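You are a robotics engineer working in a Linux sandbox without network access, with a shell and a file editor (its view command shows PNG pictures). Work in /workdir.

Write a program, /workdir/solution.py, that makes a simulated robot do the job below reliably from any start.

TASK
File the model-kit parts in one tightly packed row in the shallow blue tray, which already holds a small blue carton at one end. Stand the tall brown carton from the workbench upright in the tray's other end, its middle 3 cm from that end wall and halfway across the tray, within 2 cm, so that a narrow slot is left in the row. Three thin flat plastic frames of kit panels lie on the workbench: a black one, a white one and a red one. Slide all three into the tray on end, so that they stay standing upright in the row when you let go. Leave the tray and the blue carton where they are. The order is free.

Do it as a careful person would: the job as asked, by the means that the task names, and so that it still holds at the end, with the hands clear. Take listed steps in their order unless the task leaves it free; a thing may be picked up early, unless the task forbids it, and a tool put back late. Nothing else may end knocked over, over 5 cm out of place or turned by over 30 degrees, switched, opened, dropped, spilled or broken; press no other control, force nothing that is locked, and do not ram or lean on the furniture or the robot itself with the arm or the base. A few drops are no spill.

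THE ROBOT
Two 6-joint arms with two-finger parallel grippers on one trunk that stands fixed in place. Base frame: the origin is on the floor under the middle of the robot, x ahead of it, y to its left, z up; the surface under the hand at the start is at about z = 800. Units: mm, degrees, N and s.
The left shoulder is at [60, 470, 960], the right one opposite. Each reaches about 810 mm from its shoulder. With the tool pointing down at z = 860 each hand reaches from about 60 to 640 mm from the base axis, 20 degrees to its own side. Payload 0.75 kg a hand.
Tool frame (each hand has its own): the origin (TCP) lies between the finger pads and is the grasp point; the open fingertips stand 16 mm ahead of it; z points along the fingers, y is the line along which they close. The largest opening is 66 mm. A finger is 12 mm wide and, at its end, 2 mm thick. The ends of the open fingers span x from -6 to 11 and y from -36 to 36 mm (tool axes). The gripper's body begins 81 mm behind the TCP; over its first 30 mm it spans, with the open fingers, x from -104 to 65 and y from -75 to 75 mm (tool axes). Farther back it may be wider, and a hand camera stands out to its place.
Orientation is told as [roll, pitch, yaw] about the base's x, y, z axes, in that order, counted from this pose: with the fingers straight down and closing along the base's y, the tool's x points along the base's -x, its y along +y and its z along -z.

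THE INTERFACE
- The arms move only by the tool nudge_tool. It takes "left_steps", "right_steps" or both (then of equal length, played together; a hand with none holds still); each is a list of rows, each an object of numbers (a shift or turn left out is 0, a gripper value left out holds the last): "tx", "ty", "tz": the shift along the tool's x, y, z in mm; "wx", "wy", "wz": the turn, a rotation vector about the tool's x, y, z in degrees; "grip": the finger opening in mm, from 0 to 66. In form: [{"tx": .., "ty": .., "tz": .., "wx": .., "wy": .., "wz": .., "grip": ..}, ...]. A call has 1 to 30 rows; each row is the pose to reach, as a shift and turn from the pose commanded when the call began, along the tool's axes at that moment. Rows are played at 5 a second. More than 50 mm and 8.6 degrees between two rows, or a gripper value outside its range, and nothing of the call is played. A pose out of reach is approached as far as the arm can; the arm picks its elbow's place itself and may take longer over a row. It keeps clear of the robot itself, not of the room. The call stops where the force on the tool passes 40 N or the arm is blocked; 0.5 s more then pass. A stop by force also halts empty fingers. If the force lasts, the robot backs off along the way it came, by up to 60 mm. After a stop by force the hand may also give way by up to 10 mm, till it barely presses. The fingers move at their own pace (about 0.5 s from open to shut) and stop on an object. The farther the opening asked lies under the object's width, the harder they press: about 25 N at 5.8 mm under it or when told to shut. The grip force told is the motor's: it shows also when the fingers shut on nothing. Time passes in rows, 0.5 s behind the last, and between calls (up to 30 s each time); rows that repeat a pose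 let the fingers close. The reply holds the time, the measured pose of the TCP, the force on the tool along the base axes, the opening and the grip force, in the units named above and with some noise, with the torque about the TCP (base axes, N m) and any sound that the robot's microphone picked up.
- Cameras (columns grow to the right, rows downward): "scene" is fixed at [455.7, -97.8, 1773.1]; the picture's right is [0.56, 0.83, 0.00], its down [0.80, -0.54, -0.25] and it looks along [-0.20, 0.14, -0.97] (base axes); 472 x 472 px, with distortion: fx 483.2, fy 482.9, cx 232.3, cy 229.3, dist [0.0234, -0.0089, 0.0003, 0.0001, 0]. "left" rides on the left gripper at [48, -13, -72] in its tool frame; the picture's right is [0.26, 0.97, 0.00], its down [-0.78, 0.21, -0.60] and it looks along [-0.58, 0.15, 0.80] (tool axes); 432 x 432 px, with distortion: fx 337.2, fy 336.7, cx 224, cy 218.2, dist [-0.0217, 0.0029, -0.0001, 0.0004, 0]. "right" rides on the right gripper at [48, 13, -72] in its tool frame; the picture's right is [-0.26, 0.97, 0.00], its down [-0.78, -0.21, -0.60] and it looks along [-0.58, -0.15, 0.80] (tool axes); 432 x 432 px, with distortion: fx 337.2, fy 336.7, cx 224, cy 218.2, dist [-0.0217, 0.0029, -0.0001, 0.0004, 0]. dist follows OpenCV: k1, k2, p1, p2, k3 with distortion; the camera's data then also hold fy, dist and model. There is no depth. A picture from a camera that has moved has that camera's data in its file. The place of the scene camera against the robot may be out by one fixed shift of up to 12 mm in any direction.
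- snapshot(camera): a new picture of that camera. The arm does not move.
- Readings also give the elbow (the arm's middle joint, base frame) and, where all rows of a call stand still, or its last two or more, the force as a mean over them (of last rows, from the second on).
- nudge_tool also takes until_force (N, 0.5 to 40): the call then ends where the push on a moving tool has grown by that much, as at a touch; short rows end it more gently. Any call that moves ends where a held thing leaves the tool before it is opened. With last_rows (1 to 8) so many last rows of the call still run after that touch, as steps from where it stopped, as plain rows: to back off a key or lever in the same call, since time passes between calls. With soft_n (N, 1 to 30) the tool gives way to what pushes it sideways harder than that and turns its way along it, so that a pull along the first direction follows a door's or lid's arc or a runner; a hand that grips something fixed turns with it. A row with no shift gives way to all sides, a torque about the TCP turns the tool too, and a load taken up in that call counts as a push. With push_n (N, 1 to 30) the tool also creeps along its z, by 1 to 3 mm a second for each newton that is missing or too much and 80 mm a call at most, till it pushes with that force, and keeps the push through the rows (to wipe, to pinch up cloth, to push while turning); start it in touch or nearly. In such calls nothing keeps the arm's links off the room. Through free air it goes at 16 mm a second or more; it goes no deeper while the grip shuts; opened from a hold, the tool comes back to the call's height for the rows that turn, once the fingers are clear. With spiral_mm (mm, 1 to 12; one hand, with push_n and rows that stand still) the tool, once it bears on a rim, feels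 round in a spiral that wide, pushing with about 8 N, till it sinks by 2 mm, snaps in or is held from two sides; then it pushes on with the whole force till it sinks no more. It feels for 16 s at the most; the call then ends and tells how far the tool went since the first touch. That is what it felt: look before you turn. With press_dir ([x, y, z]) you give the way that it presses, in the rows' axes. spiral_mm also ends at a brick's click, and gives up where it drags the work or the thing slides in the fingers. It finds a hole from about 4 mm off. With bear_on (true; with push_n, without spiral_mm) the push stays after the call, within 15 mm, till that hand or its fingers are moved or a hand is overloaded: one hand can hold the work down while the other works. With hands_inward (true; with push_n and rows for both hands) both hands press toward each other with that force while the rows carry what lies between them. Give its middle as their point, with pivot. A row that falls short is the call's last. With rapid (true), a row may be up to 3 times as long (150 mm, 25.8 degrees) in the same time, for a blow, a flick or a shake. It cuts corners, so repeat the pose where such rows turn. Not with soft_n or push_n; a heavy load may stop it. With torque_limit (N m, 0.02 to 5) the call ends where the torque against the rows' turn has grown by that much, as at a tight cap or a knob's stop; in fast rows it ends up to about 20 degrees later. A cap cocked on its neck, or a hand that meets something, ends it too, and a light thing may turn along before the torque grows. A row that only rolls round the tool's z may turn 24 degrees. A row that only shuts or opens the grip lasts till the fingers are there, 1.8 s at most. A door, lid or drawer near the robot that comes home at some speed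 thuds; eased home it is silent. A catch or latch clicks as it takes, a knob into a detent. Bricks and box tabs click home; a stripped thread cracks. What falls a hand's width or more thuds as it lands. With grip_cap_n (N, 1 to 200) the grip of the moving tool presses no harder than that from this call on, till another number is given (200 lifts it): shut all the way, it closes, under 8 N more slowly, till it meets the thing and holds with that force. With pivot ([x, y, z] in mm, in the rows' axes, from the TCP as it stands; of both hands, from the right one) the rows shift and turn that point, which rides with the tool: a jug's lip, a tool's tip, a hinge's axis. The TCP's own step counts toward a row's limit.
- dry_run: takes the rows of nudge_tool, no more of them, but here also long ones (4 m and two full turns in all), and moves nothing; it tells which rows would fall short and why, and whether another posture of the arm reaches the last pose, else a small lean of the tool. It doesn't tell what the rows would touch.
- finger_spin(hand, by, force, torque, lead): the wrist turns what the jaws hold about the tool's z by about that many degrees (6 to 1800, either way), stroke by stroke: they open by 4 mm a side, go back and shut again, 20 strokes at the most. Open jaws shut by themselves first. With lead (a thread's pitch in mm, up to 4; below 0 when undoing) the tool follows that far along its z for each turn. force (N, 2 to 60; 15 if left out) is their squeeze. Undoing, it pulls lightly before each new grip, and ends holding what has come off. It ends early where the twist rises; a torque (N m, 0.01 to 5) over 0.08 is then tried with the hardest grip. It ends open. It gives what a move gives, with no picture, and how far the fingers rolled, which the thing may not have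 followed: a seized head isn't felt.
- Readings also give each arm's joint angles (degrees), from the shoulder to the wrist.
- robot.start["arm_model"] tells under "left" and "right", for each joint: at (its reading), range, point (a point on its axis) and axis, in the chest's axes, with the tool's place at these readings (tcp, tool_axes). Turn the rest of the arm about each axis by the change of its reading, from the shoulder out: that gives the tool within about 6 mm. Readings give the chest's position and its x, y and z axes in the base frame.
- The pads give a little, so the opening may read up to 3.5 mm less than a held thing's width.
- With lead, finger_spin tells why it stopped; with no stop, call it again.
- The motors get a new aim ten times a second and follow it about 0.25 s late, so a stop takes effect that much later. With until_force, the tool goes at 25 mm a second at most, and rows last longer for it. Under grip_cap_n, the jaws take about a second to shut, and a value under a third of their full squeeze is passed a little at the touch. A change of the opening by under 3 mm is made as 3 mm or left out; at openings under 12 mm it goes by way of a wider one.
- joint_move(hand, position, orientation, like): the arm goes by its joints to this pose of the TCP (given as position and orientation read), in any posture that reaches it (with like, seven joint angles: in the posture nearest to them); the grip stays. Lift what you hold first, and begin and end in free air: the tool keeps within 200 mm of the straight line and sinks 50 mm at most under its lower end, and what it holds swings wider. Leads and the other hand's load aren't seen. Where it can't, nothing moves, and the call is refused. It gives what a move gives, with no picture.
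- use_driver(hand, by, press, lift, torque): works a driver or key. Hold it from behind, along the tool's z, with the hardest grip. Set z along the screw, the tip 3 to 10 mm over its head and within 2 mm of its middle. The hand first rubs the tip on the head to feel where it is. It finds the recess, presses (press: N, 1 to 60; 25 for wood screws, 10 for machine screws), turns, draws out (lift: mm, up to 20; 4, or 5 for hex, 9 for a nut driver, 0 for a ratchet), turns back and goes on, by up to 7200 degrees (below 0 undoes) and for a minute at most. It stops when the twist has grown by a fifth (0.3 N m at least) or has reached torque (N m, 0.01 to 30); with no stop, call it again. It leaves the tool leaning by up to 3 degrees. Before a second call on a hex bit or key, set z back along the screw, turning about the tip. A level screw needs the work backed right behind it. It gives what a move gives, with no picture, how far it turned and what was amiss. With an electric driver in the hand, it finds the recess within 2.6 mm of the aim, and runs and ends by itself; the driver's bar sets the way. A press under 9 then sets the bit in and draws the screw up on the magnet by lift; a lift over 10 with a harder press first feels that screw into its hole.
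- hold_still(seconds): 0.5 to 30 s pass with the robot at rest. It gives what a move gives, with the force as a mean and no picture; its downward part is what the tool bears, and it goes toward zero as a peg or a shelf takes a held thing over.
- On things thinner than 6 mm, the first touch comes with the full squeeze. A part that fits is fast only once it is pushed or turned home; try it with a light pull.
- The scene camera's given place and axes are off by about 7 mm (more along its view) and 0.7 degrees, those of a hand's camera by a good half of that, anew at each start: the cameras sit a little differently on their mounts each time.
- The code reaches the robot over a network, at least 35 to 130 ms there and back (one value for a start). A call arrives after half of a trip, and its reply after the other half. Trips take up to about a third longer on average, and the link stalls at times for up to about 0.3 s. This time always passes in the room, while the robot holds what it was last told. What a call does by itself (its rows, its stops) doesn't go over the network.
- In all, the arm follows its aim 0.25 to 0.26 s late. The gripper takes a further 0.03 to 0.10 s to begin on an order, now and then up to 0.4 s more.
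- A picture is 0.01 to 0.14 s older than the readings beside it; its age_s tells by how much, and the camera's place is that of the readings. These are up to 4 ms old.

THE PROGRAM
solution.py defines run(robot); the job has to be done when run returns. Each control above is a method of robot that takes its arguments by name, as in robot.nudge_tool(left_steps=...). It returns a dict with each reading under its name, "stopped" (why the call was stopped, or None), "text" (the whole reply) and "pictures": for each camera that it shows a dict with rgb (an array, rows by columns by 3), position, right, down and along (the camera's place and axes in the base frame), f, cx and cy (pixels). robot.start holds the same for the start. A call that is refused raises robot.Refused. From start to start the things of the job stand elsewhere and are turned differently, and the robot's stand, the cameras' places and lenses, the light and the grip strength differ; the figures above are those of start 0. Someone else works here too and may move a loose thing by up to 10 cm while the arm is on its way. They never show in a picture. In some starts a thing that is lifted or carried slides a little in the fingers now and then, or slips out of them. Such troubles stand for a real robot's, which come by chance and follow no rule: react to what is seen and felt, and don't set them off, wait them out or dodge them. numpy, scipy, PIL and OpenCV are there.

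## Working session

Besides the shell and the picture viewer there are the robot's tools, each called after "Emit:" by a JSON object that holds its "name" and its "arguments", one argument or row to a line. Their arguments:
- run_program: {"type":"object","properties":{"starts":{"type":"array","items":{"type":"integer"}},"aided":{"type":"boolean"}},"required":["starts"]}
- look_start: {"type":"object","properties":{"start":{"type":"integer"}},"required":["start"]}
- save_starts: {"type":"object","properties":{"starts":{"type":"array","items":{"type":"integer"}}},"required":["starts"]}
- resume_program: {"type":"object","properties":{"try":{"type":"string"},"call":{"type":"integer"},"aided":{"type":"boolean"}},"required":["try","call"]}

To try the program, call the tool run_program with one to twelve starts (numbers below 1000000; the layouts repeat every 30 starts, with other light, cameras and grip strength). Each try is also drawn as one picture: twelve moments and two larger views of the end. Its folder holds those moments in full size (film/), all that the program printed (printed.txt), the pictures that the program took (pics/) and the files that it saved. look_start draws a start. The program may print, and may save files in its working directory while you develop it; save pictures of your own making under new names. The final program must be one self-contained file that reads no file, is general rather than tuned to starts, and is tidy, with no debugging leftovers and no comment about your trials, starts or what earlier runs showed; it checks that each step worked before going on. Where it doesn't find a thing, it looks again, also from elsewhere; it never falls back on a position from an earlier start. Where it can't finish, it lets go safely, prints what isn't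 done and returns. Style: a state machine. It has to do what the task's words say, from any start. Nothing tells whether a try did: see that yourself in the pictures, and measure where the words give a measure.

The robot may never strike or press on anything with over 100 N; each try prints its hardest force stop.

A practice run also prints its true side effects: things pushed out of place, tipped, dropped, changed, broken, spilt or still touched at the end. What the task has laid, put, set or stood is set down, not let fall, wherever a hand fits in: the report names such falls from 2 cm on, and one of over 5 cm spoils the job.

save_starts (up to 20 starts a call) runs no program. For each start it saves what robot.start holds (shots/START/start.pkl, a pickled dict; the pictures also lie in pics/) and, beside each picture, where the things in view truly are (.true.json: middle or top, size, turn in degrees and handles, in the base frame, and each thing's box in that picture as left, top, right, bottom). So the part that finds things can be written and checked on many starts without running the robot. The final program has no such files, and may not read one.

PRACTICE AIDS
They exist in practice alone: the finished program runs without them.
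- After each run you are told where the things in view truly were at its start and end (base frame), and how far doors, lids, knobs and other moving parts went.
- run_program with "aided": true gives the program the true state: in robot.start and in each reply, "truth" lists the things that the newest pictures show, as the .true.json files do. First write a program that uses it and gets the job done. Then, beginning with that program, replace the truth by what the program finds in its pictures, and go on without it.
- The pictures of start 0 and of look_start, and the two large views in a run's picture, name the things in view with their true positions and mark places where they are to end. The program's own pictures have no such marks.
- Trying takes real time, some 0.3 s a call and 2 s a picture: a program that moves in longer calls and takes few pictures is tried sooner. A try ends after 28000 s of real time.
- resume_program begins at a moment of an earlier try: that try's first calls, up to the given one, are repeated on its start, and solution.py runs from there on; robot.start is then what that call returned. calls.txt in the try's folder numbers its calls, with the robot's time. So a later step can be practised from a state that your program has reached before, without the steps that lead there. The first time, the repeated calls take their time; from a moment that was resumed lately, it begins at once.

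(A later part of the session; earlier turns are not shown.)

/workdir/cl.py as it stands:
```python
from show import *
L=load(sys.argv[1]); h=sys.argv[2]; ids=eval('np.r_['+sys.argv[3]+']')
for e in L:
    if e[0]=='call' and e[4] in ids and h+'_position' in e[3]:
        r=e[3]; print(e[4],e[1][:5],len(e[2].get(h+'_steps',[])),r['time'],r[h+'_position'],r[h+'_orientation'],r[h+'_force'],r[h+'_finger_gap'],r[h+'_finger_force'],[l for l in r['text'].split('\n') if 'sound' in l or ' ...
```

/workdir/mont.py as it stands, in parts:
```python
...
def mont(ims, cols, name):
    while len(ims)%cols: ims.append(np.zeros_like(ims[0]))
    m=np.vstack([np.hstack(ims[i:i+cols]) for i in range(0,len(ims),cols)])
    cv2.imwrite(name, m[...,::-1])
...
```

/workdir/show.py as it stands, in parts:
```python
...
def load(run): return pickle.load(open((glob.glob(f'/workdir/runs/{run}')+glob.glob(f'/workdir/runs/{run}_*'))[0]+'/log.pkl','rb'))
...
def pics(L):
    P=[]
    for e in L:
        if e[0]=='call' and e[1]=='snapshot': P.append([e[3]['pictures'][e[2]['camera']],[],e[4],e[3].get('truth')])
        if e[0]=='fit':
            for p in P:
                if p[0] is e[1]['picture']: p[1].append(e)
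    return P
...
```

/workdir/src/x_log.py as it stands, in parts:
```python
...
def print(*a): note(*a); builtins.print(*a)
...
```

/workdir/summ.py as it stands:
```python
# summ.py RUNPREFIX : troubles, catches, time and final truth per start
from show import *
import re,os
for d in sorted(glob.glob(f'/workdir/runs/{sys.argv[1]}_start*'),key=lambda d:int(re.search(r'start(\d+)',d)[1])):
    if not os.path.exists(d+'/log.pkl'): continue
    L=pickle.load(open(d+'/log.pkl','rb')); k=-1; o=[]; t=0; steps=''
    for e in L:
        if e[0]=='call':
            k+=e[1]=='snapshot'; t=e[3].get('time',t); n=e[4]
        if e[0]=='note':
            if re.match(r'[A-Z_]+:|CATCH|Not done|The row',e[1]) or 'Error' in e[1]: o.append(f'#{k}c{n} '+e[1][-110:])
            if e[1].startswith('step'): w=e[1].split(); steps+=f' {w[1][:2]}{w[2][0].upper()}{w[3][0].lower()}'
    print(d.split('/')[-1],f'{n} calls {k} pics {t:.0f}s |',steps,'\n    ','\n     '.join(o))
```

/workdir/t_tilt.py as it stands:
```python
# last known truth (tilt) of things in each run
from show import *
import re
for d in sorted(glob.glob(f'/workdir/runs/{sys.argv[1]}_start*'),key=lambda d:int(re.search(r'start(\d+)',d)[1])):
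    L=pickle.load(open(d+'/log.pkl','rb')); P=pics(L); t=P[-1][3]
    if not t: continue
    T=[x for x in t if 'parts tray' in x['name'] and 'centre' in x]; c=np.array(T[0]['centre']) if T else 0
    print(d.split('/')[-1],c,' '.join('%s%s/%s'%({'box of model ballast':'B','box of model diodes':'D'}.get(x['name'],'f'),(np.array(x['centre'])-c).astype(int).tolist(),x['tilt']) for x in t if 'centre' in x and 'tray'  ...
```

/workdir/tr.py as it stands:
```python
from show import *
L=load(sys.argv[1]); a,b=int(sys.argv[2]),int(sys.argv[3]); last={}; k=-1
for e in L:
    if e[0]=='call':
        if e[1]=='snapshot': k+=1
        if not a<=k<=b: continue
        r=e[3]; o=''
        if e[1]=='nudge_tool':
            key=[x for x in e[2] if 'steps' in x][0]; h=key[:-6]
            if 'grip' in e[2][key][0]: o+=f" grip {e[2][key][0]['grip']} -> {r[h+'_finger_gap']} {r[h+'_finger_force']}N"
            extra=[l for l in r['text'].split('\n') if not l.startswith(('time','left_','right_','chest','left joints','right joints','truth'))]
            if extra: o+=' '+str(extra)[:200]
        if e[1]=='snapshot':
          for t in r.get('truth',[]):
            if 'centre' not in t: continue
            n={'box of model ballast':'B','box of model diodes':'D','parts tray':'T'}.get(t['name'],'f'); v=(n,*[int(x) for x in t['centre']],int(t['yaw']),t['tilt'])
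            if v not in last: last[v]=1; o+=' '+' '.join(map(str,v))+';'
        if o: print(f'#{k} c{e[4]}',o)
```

Emit:
{"name": "run_program", "arguments": {
  "starts": [24,25,26,27,28,29,0,1,3,4],
  "aided": true
}}

```text
start 24: the program ran to its end; ended at 498 s after 380 calls; force stops 0; side effects: none; picture: runs/018_start24/film.png
truly, at the start (base frame, mm): box of model ballast middle [295.0, 248.0, 845.0], turned 0.0 degrees; sprue of kit panels middle [307.0, -164.0, 801.0], turned -80.0 degrees; helping-hands stand middle [650.0, 86.0, 851.0], turned -92.0 degrees; sprue of kit panels middle [380.0, 111.0, 801.0], turned 90.0 degrees; sprue of kit panels middle [385.0, 289.0, 801.0], turned 93.0 degrees; box of model diodes middle [400.0, -30.0, 839.0], turned -90.0 degrees; parts tray middle [400.0, 0.0, 812.0], turned -90.0 degrees; small craft mat middle [554.0, -72.0, 803.0], turned -90.0 degrees; magnifier middle [569.0, 84.0, 856.0], turned to -0.2 degrees (shut -5.0, open 95.0); clip wing nut middle [647.0, 37.0, 895.0], turned to 0.0 degrees (shut -180.0, open 90.0); clip arm middle [664.0, 26.0, 921.0], turned to -0.0 degrees (shut -60.0, open 60.0); wired light strip middle [676.0, 18.0, 947.0], turned -97.0 degrees; crocodile clip middle [674.0, 23.0, 927.0], turned to -0.1 degrees (shut 0.0, open 26.0); blue strip lead middle [654.0, -38.0, 846.0]; yellow strip lead middle [665.0, -101.0, 881.0]; stand cross bar middle [650.0, 97.0, 876.0], turned to -0.0 degrees (shut -60.0, open 60.0)
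truly, at the end (base frame, mm): box of model ballast middle [405.0, 37.0, 849.0], turned 0.0 degrees; sprue of kit panels middle [405.0, 10.0, 849.0], turned -180.0 degrees; helping-hands stand middle [650.0, 86.0, 851.0], turned -92.0 degrees; sprue of kit panels middle [404.0, 4.0, 849.0], turned 0.0 degrees; sprue of kit panels middle [403.0, 7.0, 849.0], turned 0.0 degrees; model wall panel middle [410.0, -700.0, 801.0], turned -90.0 degrees; sponge middle [290.0, -780.0, 816.0]; model entrance steps middle [530.0, 510.0, 806.0], turned -86.0 degrees; wire spool middle [609.0, -679.0, 815.0], turned 60.0 degrees; model platform panel middle [410.0, -860.0, 801.0], turned -90.0 degrees; soldering iron middle [702.0, 535.0, 842.0], turned -90.0 degrees; art brush middle [500.0, -820.0, 805.0], turned -92.0 degrees; green circuit board middle [625.0, 452.0, 801.0], turned -98.0 degrees; notched model roof middle [570.0, 350.0, 810.0], turned -84.0 degrees
truly, parts that move: magnifier turns from -5 (shut) to 95 (open) degrees: -0.2 at the start, -0.2 to -0.2 on the way, -0.2 at the end; clip wing nut turns from -180 (shut) to 90 (open) degrees: 0 at the start, 0 to 0 on the way, 0 at the end; clip arm turns from -60 (shut) to 60 (open) degrees: -0 at the start, -0 to -0 on the way, -0 at the end; crocodile clip turns from 0 (shut) to 26 (open) degrees: -0.1 at the start, -0.1 to -0.1 on the way, -0.1 at the end; stand cross bar turns from -60 (shut) to 60 (open) degrees: -0 at the start, -0 to -0 on the way, -0 at the end; pliers handle turns from 0 (shut) to 50 (open) degrees: 34 at the start, 34 to 34 on the way, 34 at the end; spare clamp pin turns from -50 (shut) to 50 (open) degrees: -0 at the start, -0 to -0 on the way, -0 at the end; spare-clamp wing nut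 turns from -180 (shut) to 90 (open) degrees: -0 at the start, -0 to -0 on the way, -0 at the end
The row is complete.

start 25: the program ran to its end; ended at 506 s after 365 calls; force stops 0; side effects: none; picture: runs/018_start25/film.png
truly, at the start (base frame, mm): box of model ballast middle [455.0, 171.0, 845.0], turned 0.0 degrees; parts tray top [400.0, 0.0, 804.0], turned -90.0 degrees; sprue of kit panels middle [309.0, -236.0, 801.0], turned -167.0 degrees; helping-hands stand middle [650.0, 86.0, 851.0], turned -92.0 degrees; sprue of kit panels middle [276.0, 278.0, 801.0], turned 2.0 degrees; sprue of kit panels middle [404.0, 293.0, 801.0], turned -61.0 degrees; box of model diodes middle [400.0, -30.0, 839.0], turned -90.0 degrees; parts tray middle [400.0, 0.0, 812.0], turned -90.0 degrees; small craft mat middle [554.0, -72.0, 803.0], turned -90.0 degrees; magnifier middle [569.0, 84.0, 856.0], turned to -0.2 degrees (shut -5.0, open 95.0); notched model roof middle [570.0, 350.0, 810.0], turned -84.0 degrees; magnifier wing nut middle [626.0, 80.0, 886.0], turned to 0.0 degrees (shut -180.0, open 90.0); clip wing nut middle [647.0, 37.0, 895.0], turned to 0.0 degrees (shut -180.0, open 90.0); clip arm middle [664.0, 26.0, 921.0], turned to -0.0 degrees (shut -60.0, open 60.0); wired light strip middle [676.0, 18.0, 947.0], turned -97.0 degrees; yellow strip lead middle [665.0, -101.0, 881.0]
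truly, at the end (base frame, mm): box of model ballast middle [402.0, 36.0, 849.0], turned -1.0 degrees; sprue of kit panels middle [401.0, 9.0, 849.0], turned -1.0 degrees; helping-hands stand middle [650.0, 86.0, 851.0], turned -92.0 degrees; sprue of kit panels middle [400.0, 6.0, 849.0], turned 180.0 degrees; sprue of kit panels middle [400.0, 2.0, 849.0], turned 180.0 degrees; model wall panel middle [410.0, -700.0, 801.0], turned -90.0 degrees; sponge middle [290.0, -780.0, 816.0]; model entrance steps middle [530.0, 510.0, 806.0], turned -86.0 degrees; wire spool middle [609.0, -679.0, 815.0], turned 60.0 degrees; model platform panel middle [410.0, -860.0, 801.0], turned -90.0 degrees; soldering iron middle [702.0, 535.0, 842.0], turned -90.0 degrees; art brush middle [500.0, -820.0, 805.0], turned -92.0 degrees; green circuit board middle [625.0, 452.0, 801.0], turned -98.0 degrees; notched model roof middle [570.0, 350.0, 810.0], turned -84.0 degrees; art brush middle [530.0, -820.0, 805.0], turned -87.0 degrees
truly, parts that move: magnifier turns from -5 (shut) to 95 (open) degrees: -0.2 at the start, -0.2 to -0.2 on the way, -0.2 at the end; magnifier wing nut turns from -180 (shut) to 90 (open) degrees: 0 at the start, 0 to 0 on the way, 0 at the end; clip wing nut turns from -180 (shut) to 90 (open) degrees: 0 at the start, 0 to 0 on the way, 0 at the end; clip arm turns from -60 (shut) to 60 (open) degrees: -0 at the start, -0 to -0 on the way, -0 at the end; pliers handle turns from 0 (shut) to 50 (open) degrees: 34 at the start, 34 to 34 on the way, 34 at the end; spare-clamp wing nut turns from -180 (shut) to 90 (open) degrees: -0 at the start, -0 to -0 on the way, -0 at the end; stand cross bar turns from -60 (shut) to 60 (open) degrees: -0 at the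 start, -0 to -0 on the way, -0 at the end; bar wing nut turns from -180 (shut) to 90 (open) degrees: -0 at the start, -0 to -0 on the way, -0 at the end
The row is complete.

start 26: the program ran to its end; ended at 627 s after 453 calls; force stops 0; side effects: none; picture: runs/018_start26/film.png
truly, at the start (base frame, mm): box of model ballast middle [394.0, 188.0, 845.0], turned 0.0 degrees; sprue of kit panels middle [263.0, -292.0, 801.0], turned -57.0 degrees; helping-hands stand middle [650.0, 36.0, 851.0], turned -91.0 degrees; sprue of kit panels middle [283.0, 174.0, 801.0], turned -34.0 degrees; sprue of kit panels middle [309.0, 271.0, 801.0], turned -77.0 degrees; box of model diodes middle [400.0, -80.0, 839.0], turned -90.0 degrees; parts tray middle [400.0, -50.0, 812.0], turned -90.0 degrees; small craft mat middle [554.0, -122.0, 803.0], turned -90.0 degrees; magnifier middle [569.0, 35.0, 856.0], turned to -0.2 degrees (shut -5.0, open 95.0); clip wing nut middle [647.0, -13.0, 895.0], turned to 0.0 degrees (shut -180.0, open 90.0); clip arm middle [664.0, -24.0, 921.0], turned to -0.0 degrees (shut -60.0, open 60.0); wired light strip middle [676.0, -32.0, 947.0], turned -97.0 degrees; blue strip lead middle [654.0, -88.0, 846.0]; crocodile clip middle [674.0, -26.0, 927.0], turned to -0.1 degrees (shut 0.0, open 26.0); yellow strip lead middle [665.0, -151.0, 881.0]; notched model roof middle [570.0, 300.0, 810.0], turned -84.0 degrees
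truly, at the end (base frame, mm): box of model ballast middle [403.0, -13.0, 849.0], turned 0.0 degrees; parts tray top [400.0, -50.0, 804.0], turned -90.0 degrees; sprue of kit panels middle [404.0, -46.0, 849.0], turned -180.0 degrees; helping-hands stand middle [650.0, 36.0, 851.0], turned -91.0 degrees; sprue of kit panels middle [404.0, -39.0, 849.0], turned 0.0 degrees; sprue of kit panels middle [403.0, -42.0, 849.0], turned 180.0 degrees; model wall panel middle [410.0, -750.0, 801.0], turned -90.0 degrees; model entrance steps middle [530.0, 460.0, 806.0], turned -86.0 degrees; sponge middle [290.0, -830.0, 816.0]; wire spool middle [609.0, -729.0, 815.0], turned 60.0 degrees
truly, parts that move: magnifier turns from -5 (shut) to 95 (open) degrees: -0.2 at the start, -0.2 to -0.2 on the way, -0.2 at the end; clip wing nut turns from -180 (shut) to 90 (open) degrees: 0 at the start, 0 to 0 on the way, 0 at the end; clip arm turns from -60 (shut) to 60 (open) degrees: -0 at the start, -0 to -0 on the way, -0 at the end; crocodile clip turns from 0 (shut) to 26 (open) degrees: -0.1 at the start, -0.1 to -0.1 on the way, -0.1 at the end; stand cross bar turns from -60 (shut) to 60 (open) degrees: -0 at the start, -0 to -0 on the way, -0 at the end; spare-clamp wing nut turns from -180 (shut) to 90 (open) degrees: -0 at the start, -0 to -0 on the way, -0 at the end; spare clamp pin turns from -50 (shut) to 50 (open) degrees: -0 at the start, -0 to -0 on the way, -0 at the end; bar wing nut turns from -180 (shut) to 90 (open) degrees: -0 at the start, -0 to -0 on the way, -0 at the end
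GRASP: stopped in row 6 (left hand): the held thing left the tool
OFFER_FRAME: stopped in row 13 (right hand): the held thing left the tool
The row is complete.

start 27: the program ran to its end; ended at 500 s after 367 calls; force stops 0; side effects: none; picture: runs/018_start27/film.png
truly, at the start (base frame, mm): box of model ballast middle [441.0, 140.0, 845.0], turned 0.0 degrees; parts tray top [450.0, 0.0, 804.0], turned -90.0 degrees; sprue of kit panels middle [373.0, -191.0, 801.0], turned -96.0 degrees; helping-hands stand middle [700.0, 86.0, 851.0], turned -91.0 degrees; sprue of kit panels middle [345.0, 251.0, 801.0], turned -162.0 degrees; sprue of kit panels middle [364.0, 351.0, 801.0], turned -170.0 degrees; box of model diodes middle [450.0, -30.0, 839.0], turned -90.0 degrees; parts tray middle [450.0, 0.0, 812.0], turned -90.0 degrees; small craft mat middle [604.0, -72.0, 803.0], turned -90.0 degrees; magnifier middle [619.0, 85.0, 856.0], turned to -0.2 degrees (shut -5.0, open 95.0); notched model roof middle [620.0, 350.0, 810.0], turned -84.0 degrees; spare clamp pin middle [679.0, 169.0, 851.0], turned to -0.0 degrees (shut -50.0, open 50.0); spare-clamp wing nut middle [689.0, 169.0, 863.0], turned to -0.0 degrees (shut -180.0, open 90.0); magnifier wing nut middle [675.0, 81.0, 886.0], turned to 0.0 degrees (shut -180.0, open 90.0); clip wing nut middle [697.0, 37.0, 895.0], turned to 0.0 degrees (shut -180.0, open 90.0); yellow strip lead middle [715.0, -101.0, 881.0]
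truly, at the end (base frame, mm): box of model ballast middle [453.0, 36.0, 849.0], turned 0.0 degrees; sprue of kit panels middle [454.0, 10.0, 849.0], turned 180.0 degrees; helping-hands stand middle [700.0, 86.0, 851.0], turned -91.0 degrees; sprue of kit panels middle [452.0, 7.0, 849.0], turned 180.0 degrees; sprue of kit panels middle [450.0, 3.0, 849.0], turned 0.0 degrees; model wall panel middle [460.0, -700.0, 801.0], turned -90.0 degrees; sponge middle [340.0, -780.0, 816.0]; model entrance steps middle [580.0, 510.0, 806.0], turned -86.0 degrees; model platform panel middle [460.0, -860.0, 801.0], turned -90.0 degrees
truly, parts that move: magnifier turns from -5 (shut) to 95 (open) degrees: -0.2 at the start, -0.2 to -0.2 on the way, -0.2 at the end; spare clamp pin turns from -50 (shut) to 50 (open) degrees: -0 at the start, -0 to -0 on the way, -0 at the end; spare-clamp wing nut turns from -180 (shut) to 90 (open) degrees: -0 at the start, -0 to -0 on the way, -0 at the end; magnifier wing nut turns from -180 (shut) to 90 (open) degrees: 0 at the start, 0 to 0 on the way, 0 at the end; clip wing nut turns from -180 (shut) to 90 (open) degrees: 0 at the start, 0 to 0 on the way, 0 at the end; clip arm turns from -60 (shut) to 60 (open) degrees: -0 at the start, -0 to -0 on the way, -0 at the end; stand cross bar turns from -60 (shut) to 60 (open) degrees: -0 at the start, -0 to -0 on the way, -0 at the end; bar wing nut turns from -180 (shut) to 90 (open) degrees: -0 at the start, -0 to -0 on the way, -0 at the end
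The row is complete.

start 28: the program ran to its end; ended at 624 s after 450 calls; force stops 0; side effects: none; picture: runs/018_start28/film.png
truly, at the start (base frame, mm): box of model ballast middle [447.0, 163.0, 845.0], turned 0.0 degrees; parts tray top [400.0, -50.0, 804.0], turned -90.0 degrees; sprue of kit panels middle [302.0, -341.0, 801.0], turned 87.0 degrees; helping-hands stand middle [650.0, 36.0, 851.0], turned -91.0 degrees; sprue of kit panels middle [296.0, 215.0, 801.0], turned -158.0 degrees; sprue of kit panels middle [263.0, 357.0, 801.0], turned -87.0 degrees; box of model diodes middle [400.0, -80.0, 839.0], turned -90.0 degrees; parts tray middle [400.0, -50.0, 812.0], turned -90.0 degrees; magnifier middle [569.0, 35.0, 856.0], turned to -0.2 degrees (shut -5.0, open 95.0); small craft mat middle [554.0, -122.0, 803.0], turned -90.0 degrees; magnifier wing nut middle [625.0, 31.0, 886.0], turned to 0.0 degrees (shut -180.0, open 90.0); clip wing nut middle [647.0, -13.0, 895.0], turned to 0.0 degrees (shut -180.0, open 90.0); clip arm middle [664.0, -24.0, 921.0], turned to -0.0 degrees (shut -60.0, open 60.0); wired light strip middle [676.0, -32.0, 947.0], turned -97.0 degrees; crocodile clip middle [674.0, -26.0, 927.0], turned to -0.1 degrees (shut 0.0, open 26.0); stand cross bar middle [650.0, 47.0, 876.0], turned to -0.0 degrees (shut -60.0, open 60.0)
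truly, at the end (base frame, mm): box of model ballast middle [403.0, -14.0, 849.0], turned 0.0 degrees; sprue of kit panels middle [400.0, -40.0, 849.0], turned 180.0 degrees; helping-hands stand middle [650.0, 36.0, 851.0], turned -91.0 degrees; sprue of kit panels middle [399.0, -44.0, 849.0], turned 180.0 degrees; sprue of kit panels middle [398.0, -47.0, 849.0], turned 180.0 degrees; model wall panel middle [410.0, -750.0, 801.0], turned -90.0 degrees; wire spool middle [530.0, 717.0, 815.0], turned 10.0 degrees; model entrance steps middle [530.0, 460.0, 806.0], turned -86.0 degrees; sponge middle [290.0, -830.0, 816.0]; cotton rag middle [353.0, 828.0, 801.0], its own corners [[246.0, 925.0, 801.0], [254.0, 727.0, 801.0], [453.0, 735.0, 801.0], [445.0, 932.0, 801.0]], 100% lying open; wire spool middle [542.0, 780.0, 815.0], turned -90.0 degrees; wire spool middle [609.0, -729.0, 815.0], turned 60.0 degrees; soldering iron middle [702.0, 485.0, 842.0], turned -90.0 degrees
truly, parts that move: magnifier turns from -5 (shut) to 95 (open) degrees: -0.2 at the start, -0.2 to -0.2 on the way, -0.2 at the end; magnifier wing nut turns from -180 (shut) to 90 (open) degrees: 0 at the start, 0 to 0 on the way, 0 at the end; clip wing nut turns from -180 (shut) to 90 (open) degrees: 0 at the start, 0 to 0 on the way, 0 at the end; clip arm turns from -60 (shut) to 60 (open) degrees: -0 at the start, -0 to -0 on the way, -0 at the end; crocodile clip turns from 0 (shut) to 26 (open) degrees: -0.1 at the start, -0.1 to -0.1 on the way, -0.1 at the end; stand cross bar turns from -60 (shut) to 60 (open) degrees: -0 at the start, -0 to -0 on the way, -0 at the end; pliers handle turns from 0 (shut) to 50 (open) degrees: 34 at the start, 34 to 34 on the way, 34 at the end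; spare clamp pin turns from -50 (shut) to 50 (open) degrees: -0 at the start, -0 to -0 on the way, -0 at the end
GRASP: the red one is not between the fingers
GRASP: the red one is not between the fingers
The row is complete.

start 29: the program ran to its end; ended at 547 s after 393 calls; force stops 0; side effects: none; picture: runs/018_start29/film.png
truly, at the start (base frame, mm): box of model ballast middle [363.0, 215.0, 845.0], turned 0.0 degrees; parts tray top [400.0, -50.0, 804.0], turned -90.0 degrees; sprue of kit panels middle [270.0, -93.0, 801.0], turned -27.0 degrees; helping-hands stand middle [650.0, 36.0, 851.0], turned -91.0 degrees; sprue of kit panels middle [254.0, 80.0, 801.0], turned -110.0 degrees; sprue of kit panels middle [291.0, 296.0, 801.0], turned 102.0 degrees; box of model diodes middle [400.0, -80.0, 839.0], turned -90.0 degrees; parts tray middle [400.0, -50.0, 812.0], turned -90.0 degrees; small craft mat middle [554.0, -122.0, 803.0], turned -90.0 degrees; magnifier middle [569.0, 35.0, 856.0], turned to -0.2 degrees (shut -5.0, open 95.0); clip wing nut middle [647.0, -13.0, 895.0], turned to 0.0 degrees (shut -180.0, open 90.0); clip arm middle [664.0, -24.0, 921.0], turned to -0.0 degrees (shut -60.0, open 60.0); wired light strip middle [676.0, -32.0, 947.0], turned -97.0 degrees; crocodile clip middle [674.0, -26.0, 927.0], turned to -0.1 degrees (shut 0.0, open 26.0); blue strip lead middle [654.0, -88.0, 846.0]; yellow strip lead middle [665.0, -151.0, 881.0]
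truly, at the end (base frame, mm): box of model ballast middle [401.0, -13.0, 849.0], turned 0.0 degrees; sprue of kit panels middle [400.0, -39.0, 849.0], turned 180.0 degrees; helping-hands stand middle [650.0, 36.0, 851.0], turned -91.0 degrees; sprue of kit panels middle [401.0, -44.0, 849.0], turned -1.0 degrees; sprue of kit panels middle [402.0, -47.0, 849.0], turned -1.0 degrees; model wall panel middle [410.0, -750.0, 801.0], turned -90.0 degrees; model entrance steps middle [530.0, 460.0, 806.0], turned -86.0 degrees; sponge middle [290.0, -830.0, 816.0]; wire spool middle [609.0, -729.0, 815.0], turned 60.0 degrees
truly, parts that move: magnifier turns from -5 (shut) to 95 (open) degrees: -0.2 at the start, -0.2 to -0.2 on the way, -0.2 at the end; clip wing nut turns from -180 (shut) to 90 (open) degrees: 0 at the start, 0 to 0 on the way, 0 at the end; clip arm turns from -60 (shut) to 60 (open) degrees: -0 at the start, -0 to -0 on the way, -0 at the end; crocodile clip turns from 0 (shut) to 26 (open) degrees: -0.1 at the start, -0.1 to -0.1 on the way, -0.1 at the end; stand cross bar turns from -60 (shut) to 60 (open) degrees: -0 at the start, -0 to -0 on the way, -0 at the end; pliers handle turns from 0 (shut) to 50 (open) degrees: 34 at the start, 34 to 34 on the way, 34 at the end; magnifier wing nut turns from -180 (shut) to 90 (open) degrees: 0 at the start, 0 to 0 on the way, 0 at the end; spare clamp pin turns from -50 (shut) to 50 (open) degrees: -0 at the start, -0 to -0 on the way, -0 at the end
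The row is complete.

start 0: the program ran to its end; ended at 579 s after 425 calls; force stops 0; side effects: none; picture: runs/018_start0/film.png
truly, at the start (base frame, mm): box of model ballast middle [413.0, 262.0, 845.0], turned 0.0 degrees; sprue of kit panels middle [405.0, -192.0, 801.0], turned 55.0 degrees; helping-hands stand middle [650.0, 86.0, 851.0], turned -91.0 degrees; sprue of kit panels middle [274.0, 143.0, 801.0], turned -66.0 degrees; sprue of kit panels middle [328.0, 344.0, 801.0], turned -77.0 degrees; box of model diodes middle [400.0, -30.0, 839.0], turned -90.0 degrees; parts tray middle [400.0, 0.0, 812.0], turned -90.0 degrees; notched model roof middle [570.0, 350.0, 810.0], turned -84.0 degrees; small craft mat middle [554.0, -72.0, 803.0], turned -90.0 degrees; magnifier middle [569.0, 85.0, 856.0], turned to -0.2 degrees (shut -5.0, open 95.0); spare clamp pin middle [629.0, 169.0, 851.0], turned to -0.0 degrees (shut -50.0, open 50.0); spare-clamp wing nut middle [639.0, 169.0, 863.0], turned to -0.0 degrees (shut -180.0, open 90.0); clip wing nut middle [647.0, 37.0, 895.0], turned to 0.0 degrees (shut -180.0, open 90.0); stand cross bar middle [650.0, 97.0, 876.0], turned to -0.0 degrees (shut -60.0, open 60.0); model entrance steps middle [530.0, 510.0, 806.0], turned -86.0 degrees; clip arm middle [664.0, 26.0, 921.0], turned to -0.0 degrees (shut -60.0, open 60.0)
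truly, at the end (base frame, mm): box of model ballast middle [401.0, 37.0, 849.0], turned 0.0 degrees; sprue of kit panels middle [402.0, 10.0, 849.0], turned 180.0 degrees; helping-hands stand middle [650.0, 86.0, 851.0], turned -91.0 degrees; sprue of kit panels middle [402.0, 7.0, 849.0], turned 180.0 degrees; sprue of kit panels middle [401.0, 4.0, 849.0], turned 180.0 degrees; model wall panel middle [410.0, -700.0, 801.0], turned -90.0 degrees; sponge middle [290.0, -780.0, 816.0]; model entrance steps middle [530.0, 510.0, 806.0], turned -86.0 degrees; wire spool middle [609.0, -679.0, 815.0], turned 60.0 degrees; model platform panel middle [410.0, -860.0, 801.0], turned -90.0 degrees; art brush middle [500.0, -820.0, 805.0], turned -92.0 degrees; notched model roof middle [570.0, 350.0, 810.0], turned -84.0 degrees; art brush middle [530.0, -820.0, 805.0], turned -87.0 degrees
truly, parts that move: magnifier turns from -5 (shut) to 95 (open) degrees: -0.2 at the start, -0.2 to -0.2 on the way, -0.2 at the end; spare clamp pin turns from -50 (shut) to 50 (open) degrees: -0 at the start, -0 to -0 on the way, -0 at the end; spare-clamp wing nut turns from -180 (shut) to 90 (open) degrees: -0 at the start, -0 to -0 on the way, -0 at the end; clip wing nut turns from -180 (shut) to 90 (open) degrees: 0 at the start, 0 to 0 on the way, 0 at the end; stand cross bar turns from -60 (shut) to 60 (open) degrees: -0 at the start, -0 to -0 on the way, -0 at the end; clip arm turns from -60 (shut) to 60 (open) degrees: -0 at the start, -0 to -0 on the way, -0 at the end; crocodile clip turns from 0 (shut) to 26 (open) degrees: -0.1 at the start, -0.1 to -0.1 on the way, -0.1 at the end; bar wing nut turns from -180 (shut) to 90 (open) degrees: -0 at the start, -0 to -0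 on the way, -0 at the end
APPROACH: the left camera does not show the brown one where it was
OFFER_FRAME: stopped in row 14 (right hand): the held thing left the tool
The row is complete.

start 1: the program ran to its end; ended at 508 s after 379 calls; force stops 0; side effects: none; picture: runs/018_start1/film.png
truly, at the start (base frame, mm): box of model ballast middle [528.0, 209.0, 845.0], turned 0.0 degrees; parts tray top [450.0, 0.0, 804.0], turned -90.0 degrees; sprue of kit panels middle [320.0, -224.0, 801.0], turned 13.0 degrees; helping-hands stand middle [700.0, 86.0, 851.0], turned -92.0 degrees; sprue of kit panels middle [359.0, 147.0, 801.0], turned 8.0 degrees; sprue of kit panels middle [354.0, 378.0, 801.0], turned 172.0 degrees; box of model diodes middle [450.0, -30.0, 839.0], turned -90.0 degrees; parts tray middle [450.0, 0.0, 812.0], turned -90.0 degrees; notched model roof middle [620.0, 350.0, 810.0], turned -84.0 degrees; small craft mat middle [604.0, -72.0, 803.0], turned -90.0 degrees; model entrance steps middle [580.0, 510.0, 806.0], turned -86.0 degrees; magnifier middle [619.0, 84.0, 856.0], turned to -0.2 degrees (shut -5.0, open 95.0); green circuit board middle [675.0, 452.0, 801.0], turned -98.0 degrees; magnifier wing nut middle [676.0, 80.0, 886.0], turned to 0.0 degrees (shut -180.0, open 90.0); clip wing nut middle [697.0, 37.0, 895.0], turned to 0.0 degrees (shut -180.0, open 90.0); clip arm middle [714.0, 26.0, 921.0], turned to -0.0 degrees (shut -60.0, open 60.0)
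truly, at the end (base frame, mm): box of model ballast middle [452.0, 36.0, 849.0], turned 0.0 degrees; parts tray top [452.0, -1.0, 804.0], turned -90.0 degrees; sprue of kit panels middle [452.0, 10.0, 849.0], turned 180.0 degrees; helping-hands stand middle [700.0, 86.0, 851.0], turned -92.0 degrees; sprue of kit panels middle [457.0, 6.0, 849.0], turned 180.0 degrees; sprue of kit panels middle [456.0, 2.0, 849.0], turned -1.0 degrees; model wall panel middle [460.0, -700.0, 801.0], turned -90.0 degrees; sponge middle [340.0, -780.0, 816.0]; model entrance steps middle [580.0, 510.0, 806.0], turned -86.0 degrees; wire spool middle [580.0, 766.0, 815.0], turned 10.0 degrees; model platform panel middle [460.0, -860.0, 801.0], turned -90.0 degrees; cotton rag middle [403.0, 878.0, 801.0], its own corners [[296.0, 975.0, 801.0], [304.0, 777.0, 801.0], [503.0, 785.0, 801.0], [495.0, 982.0, 801.0]], 100% lying open
truly, parts that move: magnifier turns from -5 (shut) to 95 (open) degrees: -0.2 at the start, -0.2 to -0.2 on the way, -0.2 at the end; magnifier wing nut turns from -180 (shut) to 90 (open) degrees: 0 at the start, 0 to 0 on the way, 0 at the end; clip wing nut turns from -180 (shut) to 90 (open) degrees: 0 at the start, 0 to 0 on the way, 0 at the end; clip arm turns from -60 (shut) to 60 (open) degrees: -0 at the start, -0 to -0 on the way, -0 at the end; stand cross bar turns from -60 (shut) to 60 (open) degrees: -0 at the start, -0 to -0 on the way, -0 at the end; crocodile clip turns from 0 (shut) to 26 (open) degrees: -0.1 at the start, -0.1 to -0.1 on the way, -0.1 at the end; pliers handle turns from 0 (shut) to 50 (open) degrees: 34 at the start, 34 to 34 on the way, 34 at the end; spare clamp pin turns from -50 (shut) to 50 (open) degrees: -0 at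 the start, -0 to -0 on the way, -0 at the end
APPROACH: the right camera does not show the black one where it was
The row is complete.

start 3: the program ran to its end; ended at 567 s after 405 calls; force stops 0; side effects: none; picture: runs/018_start3/film.png
truly, at the start (base frame, mm): box of model ballast middle [404.0, 156.0, 845.0], turned 0.0 degrees; parts tray top [400.0, -50.0, 804.0], turned -90.0 degrees; sprue of kit panels middle [284.0, -350.0, 801.0], turned -144.0 degrees; helping-hands stand middle [650.0, 36.0, 851.0], turned -91.0 degrees; sprue of kit panels middle [252.0, 132.0, 801.0], turned 69.0 degrees; sprue of kit panels middle [367.0, 264.0, 801.0], turned 59.0 degrees; box of model diodes middle [400.0, -80.0, 839.0], turned -90.0 degrees; parts tray middle [400.0, -50.0, 812.0], turned -90.0 degrees; small craft mat middle [554.0, -122.0, 803.0], turned -90.0 degrees; magnifier middle [569.0, 35.0, 856.0], turned to -0.2 degrees (shut -5.0, open 95.0); yellow strip lead middle [665.0, -151.0, 881.0]; clip wing nut middle [647.0, -13.0, 895.0], turned to 0.0 degrees (shut -180.0, open 90.0); clip arm middle [664.0, -24.0, 921.0], turned to -0.0 degrees (shut -60.0, open 60.0); magnifier wing nut middle [625.0, 31.0, 886.0], turned to 0.0 degrees (shut -180.0, open 90.0); wired light strip middle [676.0, -32.0, 947.0], turned -97.0 degrees; blue strip lead middle [654.0, -88.0, 846.0]
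truly, at the end (base frame, mm): box of model ballast middle [402.0, -14.0, 849.0], turned 0.0 degrees; sprue of kit panels middle [396.0, -40.0, 849.0], turned 0.0 degrees; helping-hands stand middle [650.0, 36.0, 851.0], turned -91.0 degrees; sprue of kit panels middle [400.0, -43.0, 849.0], turned 180.0 degrees; sprue of kit panels middle [405.0, -49.0, 852.0], turned 0.0 degrees; model wall panel middle [410.0, -750.0, 801.0], turned -90.0 degrees; model entrance steps middle [530.0, 460.0, 806.0], turned -86.0 degrees; sponge middle [290.0, -830.0, 816.0]; wire spool middle [609.0, -729.0, 815.0], turned 60.0 degrees
truly, parts that move: magnifier turns from -5 (shut) to 95 (open) degrees: -0.2 at the start, -0.2 to -0.2 on the way, -0.2 at the end; clip wing nut turns from -180 (shut) to 90 (open) degrees: 0 at the start, 0 to 0 on the way, 0 at the end; clip arm turns from -60 (shut) to 60 (open) degrees: -0 at the start, -0 to -0 on the way, -0 at the end; magnifier wing nut turns from -180 (shut) to 90 (open) degrees: 0 at the start, 0 to 0 on the way, 0 at the end; spare-clamp wing nut turns from -180 (shut) to 90 (open) degrees: -0 at the start, -0 to -0 on the way, -0 at the end; spare clamp pin turns from -50 (shut) to 50 (open) degrees: -0 at the start, -0 to -0 on the way, -0 at the end; stand cross bar turns from -60 (shut) to 60 (open) degrees: -0 at the start, -0 to -0 on the way, -0 at the end; bar wing nut turns from -180 (shut) to 90 (open) degrees: -0 at the start, -0 to -0 on the way, -0 at the end
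APPROACH: the left camera does not show the brown one where it was
The row is complete.

start 4: the program ran to its end; ended at 626 s after 451 calls; force stops 0; side effects: none; picture: runs/018_start4/film.png
truly, at the start (base frame, mm): box of model ballast middle [420.0, 276.0, 845.0], turned 0.0 degrees; parts tray top [400.0, 0.0, 804.0], turned -90.0 degrees; sprue of kit panels middle [296.0, -27.0, 801.0], turned -173.0 degrees; helping-hands stand middle [650.0, 86.0, 851.0], turned -92.0 degrees; sprue of kit panels middle [282.0, 238.0, 801.0], turned 158.0 degrees; sprue of kit panels middle [294.0, 361.0, 801.0], turned 135.0 degrees; box of model diodes middle [400.0, -30.0, 839.0], turned -90.0 degrees; parts tray middle [400.0, 0.0, 812.0], turned -90.0 degrees; magnifier middle [569.0, 84.0, 856.0], turned to -0.2 degrees (shut -5.0, open 95.0); small craft mat middle [554.0, -72.0, 803.0], turned -90.0 degrees; magnifier wing nut middle [626.0, 80.0, 886.0], turned to 0.0 degrees (shut -180.0, open 90.0); clip wing nut middle [647.0, 37.0, 895.0], turned to 0.0 degrees (shut -180.0, open 90.0); clip arm middle [664.0, 26.0, 921.0], turned to -0.0 degrees (shut -60.0, open 60.0); wired light strip middle [676.0, 18.0, 947.0], turned -97.0 degrees; crocodile clip middle [674.0, 23.0, 927.0], turned to -0.1 degrees (shut 0.0, open 26.0); blue strip lead middle [654.0, -38.0, 846.0]
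truly, at the end (base frame, mm): box of model ballast middle [403.0, 36.0, 849.0], turned 0.0 degrees; sprue of kit panels middle [403.0, 10.0, 849.0], turned 0.0 degrees; helping-hands stand middle [650.0, 86.0, 851.0], turned -92.0 degrees; sprue of kit panels middle [409.0, 6.0, 849.0], turned -1.0 degrees; sprue of kit panels middle [402.0, 2.0, 849.0], turned -1.0 degrees; model wall panel middle [410.0, -700.0, 801.0], turned -90.0 degrees; sponge middle [290.0, -780.0, 816.0]; model entrance steps middle [530.0, 510.0, 806.0], turned -86.0 degrees; wire spool middle [609.0, -679.0, 815.0], turned 60.0 degrees; model platform panel middle [410.0, -860.0, 801.0], turned -90.0 degrees; art brush middle [500.0, -820.0, 805.0], turned -92.0 degrees; art brush middle [530.0, -820.0, 805.0], turned -87.0 degrees
truly, parts that move: magnifier turns from -5 (shut) to 95 (open) degrees: -0.2 at the start, -0.2 to -0.2 on the way, -0.2 at the end; magnifier wing nut turns from -180 (shut) to 90 (open) degrees: 0 at the start, 0 to 0 on the way, 0 at the end; clip wing nut turns from -180 (shut) to 90 (open) degrees: 0 at the start, 0 to 0 on the way, 0 at the end; clip arm turns from -60 (shut) to 60 (open) degrees: -0 at the start, -0 to -0 on the way, -0 at the end; crocodile clip turns from 0 (shut) to 26 (open) degrees: -0.1 at the start, -0.1 to -0.1 on the way, -0.1 at the end; pliers handle turns from 0 (shut) to 50 (open) degrees: 34 at the start, 34 to 34 on the way, 34 at the end; spare-clamp wing nut turns from -180 (shut) to 90 (open) degrees: -0 at the start, -0 to -0 on the way, -0 at the end; stand cross bar turns from -60 (shut) to 60 (open) degrees: -0 at the start, -0 to -0 on the way, -0 at the end
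GRASP: the black frame sits badly in the fingers
RECOVER: stopped in row 1 (left hand): the held thing left the tool
APPROACH: the left camera does not show the black one where it was
OFFER_FRAME: stopped in row 7 (right hand): the held thing left the tool
OFFER_FRAME: stopped in row 7 (right hand): the held thing left the tool
The row is complete.
```

```bash
cd /workdir && cp -r src keep/src018; python summ.py 018; python t_tilt.py 018; python show.py 018_start3 t-12: | cut -c1-260; python tr.py 018_start3 68 90 | cut -c1-200
```

```text
018_start0 425 calls 84 pics 579s |  brLs brLs blRo whRo whLl whRo reLl reRo 
     #6c28 APPROACH: the left camera does not show the brown one where it was
     #40c192 OFFER_FRAME: stopped in row 14 (right hand): the held thing left the tool
     #84c425 The row is complete.
018_start1 379 calls 75 pics 508s |  brLs blRo blRo whLl whRo reLl reRo 
     #16c74 APPROACH: the right camera does not show the black one where it was
     #75c379 The row is complete.
018_start3 405 calls 75 pics 567s |  brLs brLs blRo whLl whRo reLl reRo 
     #6c29 APPROACH: the left camera does not show the brown one where it was
     #75c405 The row is complete.
018_start4 451 calls 92 pics 626s |  blLl blLl brLs blRo blRo whLl whRo whRo reLl reRo 
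     #8c36 GRASP: the black frame sits badly in the fingers
     #8c37 RECOVER: stopped in row 1 (left hand): the held thing left the tool
     #11c50 APPROACH: the left camera does not show the black one where it was
     #28c124 OFFER_FRAME: stopped in row 7 (right hand): the held thing left the tool
     #55c259 OFFER_FRAME: stopped in row 7 (right hand): the held thing left the tool
     #92c451 The row is complete.
018_start24 380 calls 72 pics 497s |  brLs blRo reLl reRo whLl whRo 
     #72c380 The row is complete.
018_start25 365 calls 71 pics 506s |  brLs blRo whLl whRo reLl reRo 
     #71c365 The row is complete.
018_start26 453 calls 88 pics 627s |  brLs brLs whRo whLl whRo reLl reRo blRl blRo 
     #7c35 GRASP: stopped in row 6 (left hand): the held thing left the tool
     #24c116 OFFER_FRAME: stopped in row 13 (right hand): the held thing left the tool
     #88c453 The row is complete.
018_start27 367 calls 72 pics 500s |  brLs blRo whLl whRo reLl reRo 
     #72c367 The row is complete.
018_start28 450 calls 88 pics 624s |  brLs blRl blRo whLl whRo reLl reLl reLl reRo 
     #60c305 GRASP: the red one is not between the fingers
     #65c325 GRASP: the red one is not between the fingers
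     #88c450 The row is complete.
018_start29 393 calls 77 pics 547s |  brLs blRl blRo whLl whRo reLl reRo 
     #77c393 The row is complete.
018_start0 0 B[401,37,849]/0 f[402,10,849]/90 f[402,7,849]/90 f[401,4,849]/90
018_start1 0 B[452,36,849]/0 f[452,10,849]/90 f[457,6,849]/90 f[456,2,849]/90
018_start3 0 B[402,-14,849]/0 f[396,-40,849]/90 f[400,-43,849]/90 f[405,-49,852]/93
018_start4 0 B[403,36,849]/0 f[403,10,849]/90 f[409,6,849]/90 f[402,2,849]/90
018_start24 0 B[405,37,849]/0 f[405,10,849]/90 f[404,4,849]/90 f[403,7,849]/90
018_start25 0 B[402,36,849]/0 f[401,9,849]/90 f[400,6,849]/90 f[400,2,849]/88
018_start26 0 B[403,-13,849]/0 f[404,-46,849]/90 f[404,-39,849]/90 f[403,-42,849]/90
018_start27 0 B[453,36,849]/0 f[454,10,849]/90 f[452,7,849]/90 f[450,3,849]/90
018_start28 0 B[403,-14,849]/0 f[400,-40,849]/90 f[399,-44,849]/90 f[398,-47,849]/90
018_start29 0 B[401,-13,849]/0 f[400,-39,849]/90 f[401,-44,849]/90 f[402,-47,849]/90
#64 c333 <red 0.86 1.00> | [-0. 1.9 -0.4] | touch [0.3 0.2 0.7 0. -0.2 0.2] 0.62
#65 c337 <red 0.80 0.98> | hold [1. 0.5 -0.9 -0.1 0.1 0.7] | OFFER_FRAME
#66 c341 <red 0.80 1.00> | hold [5.3 -0.1 -2.4 0.1 1.9 0. ] <blue 0.90 0.94> | [0.1 -0.1 -0.3] | foot [0.9 -13.7 111.5 2. 0.6 -0.1]
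#67 c344 <red 0.80 0.96> | hold [5.4 0. -2.3 0.1 1.7 0.3] <blue 0.96 0.96> | [0.5 0. 0. ] | foot [1.3 -11.7 87.9 0.2 -0.4 -0.4] | AIM_FRAME
#68 c354 <red 0.75 0.94> | hold [6.1 -0.2 -1.2 -0.1 -0.3 -0.1] <blue 0.92 0.96> | [0.5 -0.6 0.4] | edge -0.36 0.08 2.69 | foot [-1.4 2.9 78.8 -1.4 0.1 0.4] | SLIDE_FRAME
#69 c360 <red 0.77 0.95> | hold [6.1 -0.2 -1.3 -0.1 -0.2 -0.1] <blue 0.93 0.96> | [0.7 -0.2 0.8] | edge -0.47 -0.08 1.62 | foot [-1.5 3.4 70.1 -1.3 0.1 0.4]
#70 c365 <red 0.82 0.94> | hold [5.4 -0.1 -1.3 -0.1 0.5 -0.1] <blue 0.94 0.96> | [0.7 -0.6 0.9] | edge -0.49 -0.19 1.49 | foot [1.4 3.3 67.7 0.9 -0.6 -0.1]
#71 c374 <red 0.80 0.97> | hold [4. -2.3 -1.3 0.2 0.2 -2.9] <blue 0.94 0.97> | [0.7 -0.5 1.1] | edge -0.36 0.20 1.35 | foot [-4.6 3. 49.3 -0.1 2.9 -0.5]
#72 c383 <red 0.85 0.96> | hold [3.5 -2.1 -1.4 0.4 0.6 -2.7] <blue 0.93 0.96> | [0.6 -0.5 1.2] | edge -0.38 -0.37 1.48 | foot [-0.1 3.2 29.7 0.2 0.2 -0.4]
#73 c391 <red 0.76 0.98> | hold [3.1 -2.3 -0.5 0.3 -0.3 -3. ] <blue 0.91 0.97> | [0.3 -0.4 1.7] | edge -0.70 0.05 -0.49 | foot? [-2.1 0.8 9.6] | RELEASE_FRAME
#74 c402 <blue 0.90 0.95> | [0.2 -0.2 0.7] <red 0.63 0.95> <red 0.66 0.92> <red 0.68 0.95> | filed [4.4 7.3 7.1 4.5 -0.4 -0.4] | SURVEY
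#75 c405 | PLAN | The row is complete.
#68 c354  B 402 -14 849 0 0; f 401 -41 849 0 90; f 404 -45 849 180 89; f 402 -47 925 0 89; D 402 -81 839 -90 0; T 402 -51 812 -90 0;
#69 c360  f 404 -45 849 -180 89; f 402 -47 916 0 89;
#70 c365  f 405 -46 849 180 90; f 404 -49 913 0 90;
#71 c374  f 396 -41 849 0 90; f 398 -46 849 179 90; f 401 -48 894 -1 89;
#72 c383  f 399 -45 849 179 90; f 403 -48 874 -1 89;
#73 c391  f 399 -45 849 179 89; f 401 -49 854 0 89;
#73 c397  grip 59.0 -> 59.4 0.1N
#73 c399  grip 66.0 -> 66.0 0.1N
#74 c402  f 396 -40 849 0 90; f 400 -43 849 180 90; f 405 -49 852 0 93;
```

```bash
cd /workdir && python - <<'E'
from show import *
L=load('018_start3'); P=pics(L)
for k in range(68,76): print(k,[(t['name'][-7:],t['centre'],t['yaw'],t['tilt'],t['foot_top_z']) for t in P[k][3] if 'centre' in t and ('diodes' in t['name'] or k>73)])
ims=[cv2.resize(P[k][0]['rgb'][20:340,60:380],None,fx=1.9,fy=1.9,interpolation=cv2.INTER_CUBIC) for k in (67,68,70,71,73,74)]
mont(ims,3,'m1.png')
E
python cl.py 018_start3 right 355:401 | grep nudge | cut -c1-120; ls runs/018_start3/film
```

```text
68 [(' diodes', [402.0, -81.0, 839.0], -90.0, 0, [804.0, 874.0])]
69 [(' diodes', [402.0, -81.0, 839.0], -90.0, 0, [804.0, 874.0])]
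70 [(' diodes', [402.0, -81.0, 839.0], -90.0, 0, [804.0, 874.0])]
71 [(' diodes', [402.0, -81.0, 839.0], -90.0, 0, [804.0, 874.0])]
72 [(' diodes', [402.0, -81.0, 839.0], -90.0, 0, [804.0, 874.0])]
73 [(' diodes', [402.0, -81.0, 839.0], -90.0, 0, [804.0, 874.0])]
74 [('ballast', [402.0, -14.0, 849.0], 0.0, 0, [804.0, 894.0]), (' panels', [396.0, -40.0, 849.0], 0.0, 90, [804.0, 894.0]), (' panels', [400.0, -43.0, 849.0], 180.0, 90, [804.0, 894.0]), (' panels', [405.0, -49.0, 852.0], 0.0, 93, [807.0, 897.0]), (' diodes', [402.0, -81.0, 839.0], -90.0, 0, [804.0, 874.0]), ('ts tray', [402.0, -51.0, 812.0], -90.0, 0, [800.0, 825.0])]
75 [('ballast', [402.0, -14.0, 849.0], 0.0, 0, [804.0, 894.0]), (' panels', [396.0, -40.0, 849.0], 0.0, 90, [804.0, 894.0]), (' panels', [400.0, -43.0, 849.0], 180.0, 90, [804.0, 894.0]), (' panels', [405.0, -49.0, 852.0], 0.0, 93, [807.0, 897.0])]
355 nudge 2 514.3 [401.4, -64.0, 968.6] [-1.4, 58.3, -93.0] [2.3, 0.6, 5.2] 54.4 9.5 []
356 nudge 2 515.2 [402.2, -63.7, 966.0] [-1.3, 58.4, -92.9] [1.8, -0.3, 5.6] 54.4 9.5 []
357 nudge 2 516.2 [401.5, -64.0, 962.6] [-1.3, 58.4, -92.8] [1.8, -0.4, 4.8] 54.4 9.2 []
358 nudge 1 517.0 [402.0, -63.9, 960.3] [-1.3, 58.4, -93.0] [0.8, 0.2, 5.5] 54.4 9.2 []
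361 nudge 2 519.6 [402.9, -65.6, 958.5] [-0.9, 59.1, -92.9] [0.4, 1.3, 4.7] 54.4 10.4 []
362 nudge 1 520.4 [403.9, -66.4, 958.0] [-1.0, 59.1, -93.1] [1.0, 1.8, 4.9] 54.4 9.2 []
363 nudge 1 521.1 [403.4, -66.8, 956.2] [-0.1, 59.7, -92.3] [0.6, 1.6, 4.4] 54.4 9.5 []
366 nudge 2 523.8 [403.8, -67.0, 954.7] [-0.4, 59.7, -92.5] [-1.4, 0.6, 5.3] 54.4 9.7 []
367 nudge 2 524.8 [403.7, -66.9, 954.1] [-0.8, 59.7, -93.1] [-0.5, -0.1, 6.4] 54.4 9.6 []
368 nudge 2 525.7 [404.2, -66.3, 953.4] [-0.8, 60.0, -93.4] [1.7, -0.5, 8.7] 54.4 9.6 []
369 nudge 2 526.7 [404.0, -65.7, 950.4] [-1.0, 59.8, -93.7] [1.3, -1.9, 8.9] 54.6 9.8 []
370 nudge 2 527.6 [403.8, -65.9, 941.8] [-1.1, 59.1, -93.4] [1.5, -1.2, 4.5] 54.4 9.3 []
371 nudge 2 528.6 [403.0, -65.9, 938.5] [-1.4, 59.0, -93.5] [1.8, -1.1, 6.1] 54.4 10.0 []
372 nudge 1 529.4 [402.8, -65.8, 936.4] [-1.4, 59.0, -93.5] [2.1, -0.4, 5.3] 54.4 10.0 []
375 nudge 2 532.0 [402.8, -66.1, 934.2] [-1.4, 59.0, -93.5] [3.0, -0.5, 5.9] 54.4 9.7 []
376 nudge 2 532.9 [402.4, -66.2, 931.9] [-0.7, 58.8, -92.7] [2.4, -0.2, 5.4] 54.4 9.9 []
377 nudge 2 533.9 [401.9, -66.8, 928.2] [-0.1, 58.6, -92.0] [1.7, -0.9, 6.3] 54.4 9.7 []
378 nudge 2 534.9 [402.8, -66.9, 925.3] [0.7, 58.8, -91.7] [0.9, -2.5, 5.2] 54.4 10.0 []
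379 nudge 2 535.8 [403.1, -66.0, 924.2] [2.6, 58.9, -90.0] [2.6, 0.0, 7.2] 54.4 9.9 []
380 nudge 2 536.8 [403.0, -66.6, 918.0] [3.3, 58.8, -89.2] [2.4, -0.9, 5.5] 54.4 8.8 []
381 nudge 1 537.5 [403.1, -66.3, 916.3] [3.3, 58.8, -89.2] [3.7, 0.5, 5.7] 54.4 9.5 []
384 nudge 2 540.1 [402.5, -66.5, 914.7] [4.1, 58.7, -88.4] [1.0, -1.2, 6.7] 54.4 9.4 []
385 nudge 2 541.1 [402.5, -65.7, 914.5] [4.5, 59.0, -88.0] [-0.5, -0.9, 8.1] 54.4 9.8 []
386 nudge 2 542.0 [401.7, -66.2, 907.2] [3.9, 58.5, -88.3] [-1.1, -0.8, 6.1] 54.4 10.2 []
387 nudge 2 543.0 [401.9, -65.8, 904.3] [4.0, 58.6, -88.2] [0.8, 0.6, 6.0] 54.4 10.0 []
388 nudge 2 544.0 [401.7, -65.9, 900.3] [4.1, 58.6, -88.1] [2.2, -0.3, 5.7] 54.4 9.6 []
389 nudge 2 544.9 [401.4, -66.2, 895.2] [3.7, 58.3, -88.2] [-3.5, -0.7, 4.6] 54.4 9.4 []
392 nudge 2 547.5 [403.5, -67.1, 894.7] [4.8, 60.7, -87.5] [0.9, 2.5, 5.3] 54.4 9.4 []
393 nudge 2 548.5 [403.4, -67.0, 893.1] [4.7, 60.8, -87.6] [0.6, 2.0, 5.6] 54.4 9.4 []
394 nudge 2 549.4 [403.9, -66.5, 892.2] [4.5, 61.2, -88.0] [0.6, 1.2, 7.6] 54.4 9.5 []
395 nudge 2 550.4 [404.4, -66.1, 891.7] [4.7, 61.5, -87.9] [-2.3, -0.2, 8.8] 54.4 9.6 []
396 nudge 2 551.4 [404.6, -65.4, 890.5] [5.0, 61.8, -87.5] [-0.7, 0.1, 10.6] 54.6 9.9 []
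397 nudge 2 553.2 [405.0, -65.3, 890.6] [5.3, 61.9, -87.4] [-0.2, 0.1, 0.6] 59.4 0.1 []
398 nudge 3 554.4 [403.8, -72.7, 890.1] [5.0, 61.4, -87.2] [10.8, 10.0, -9.0] 59.4 0.0 []
399 nudge 2 556.0 [403.5, -73.6, 889.2] [4.8, 61.3, -87.4] [0.3, -1.5, -0.7] 66.0 0.1 []
400 nudge 7 557.9 [403.7, -95.0, 922.7] [4.1, 61.6, -88.0] [12.2, 9.8, -7.6] 66.0 0.1 []
00_0s.png
01_19s.png
02_63s.png
03_84s.png
04_112s.png
05_160s.png
06_201s.png
07_274s.png
08_339s.png
09_420s.png
10_544s.png
11_567s.png
```

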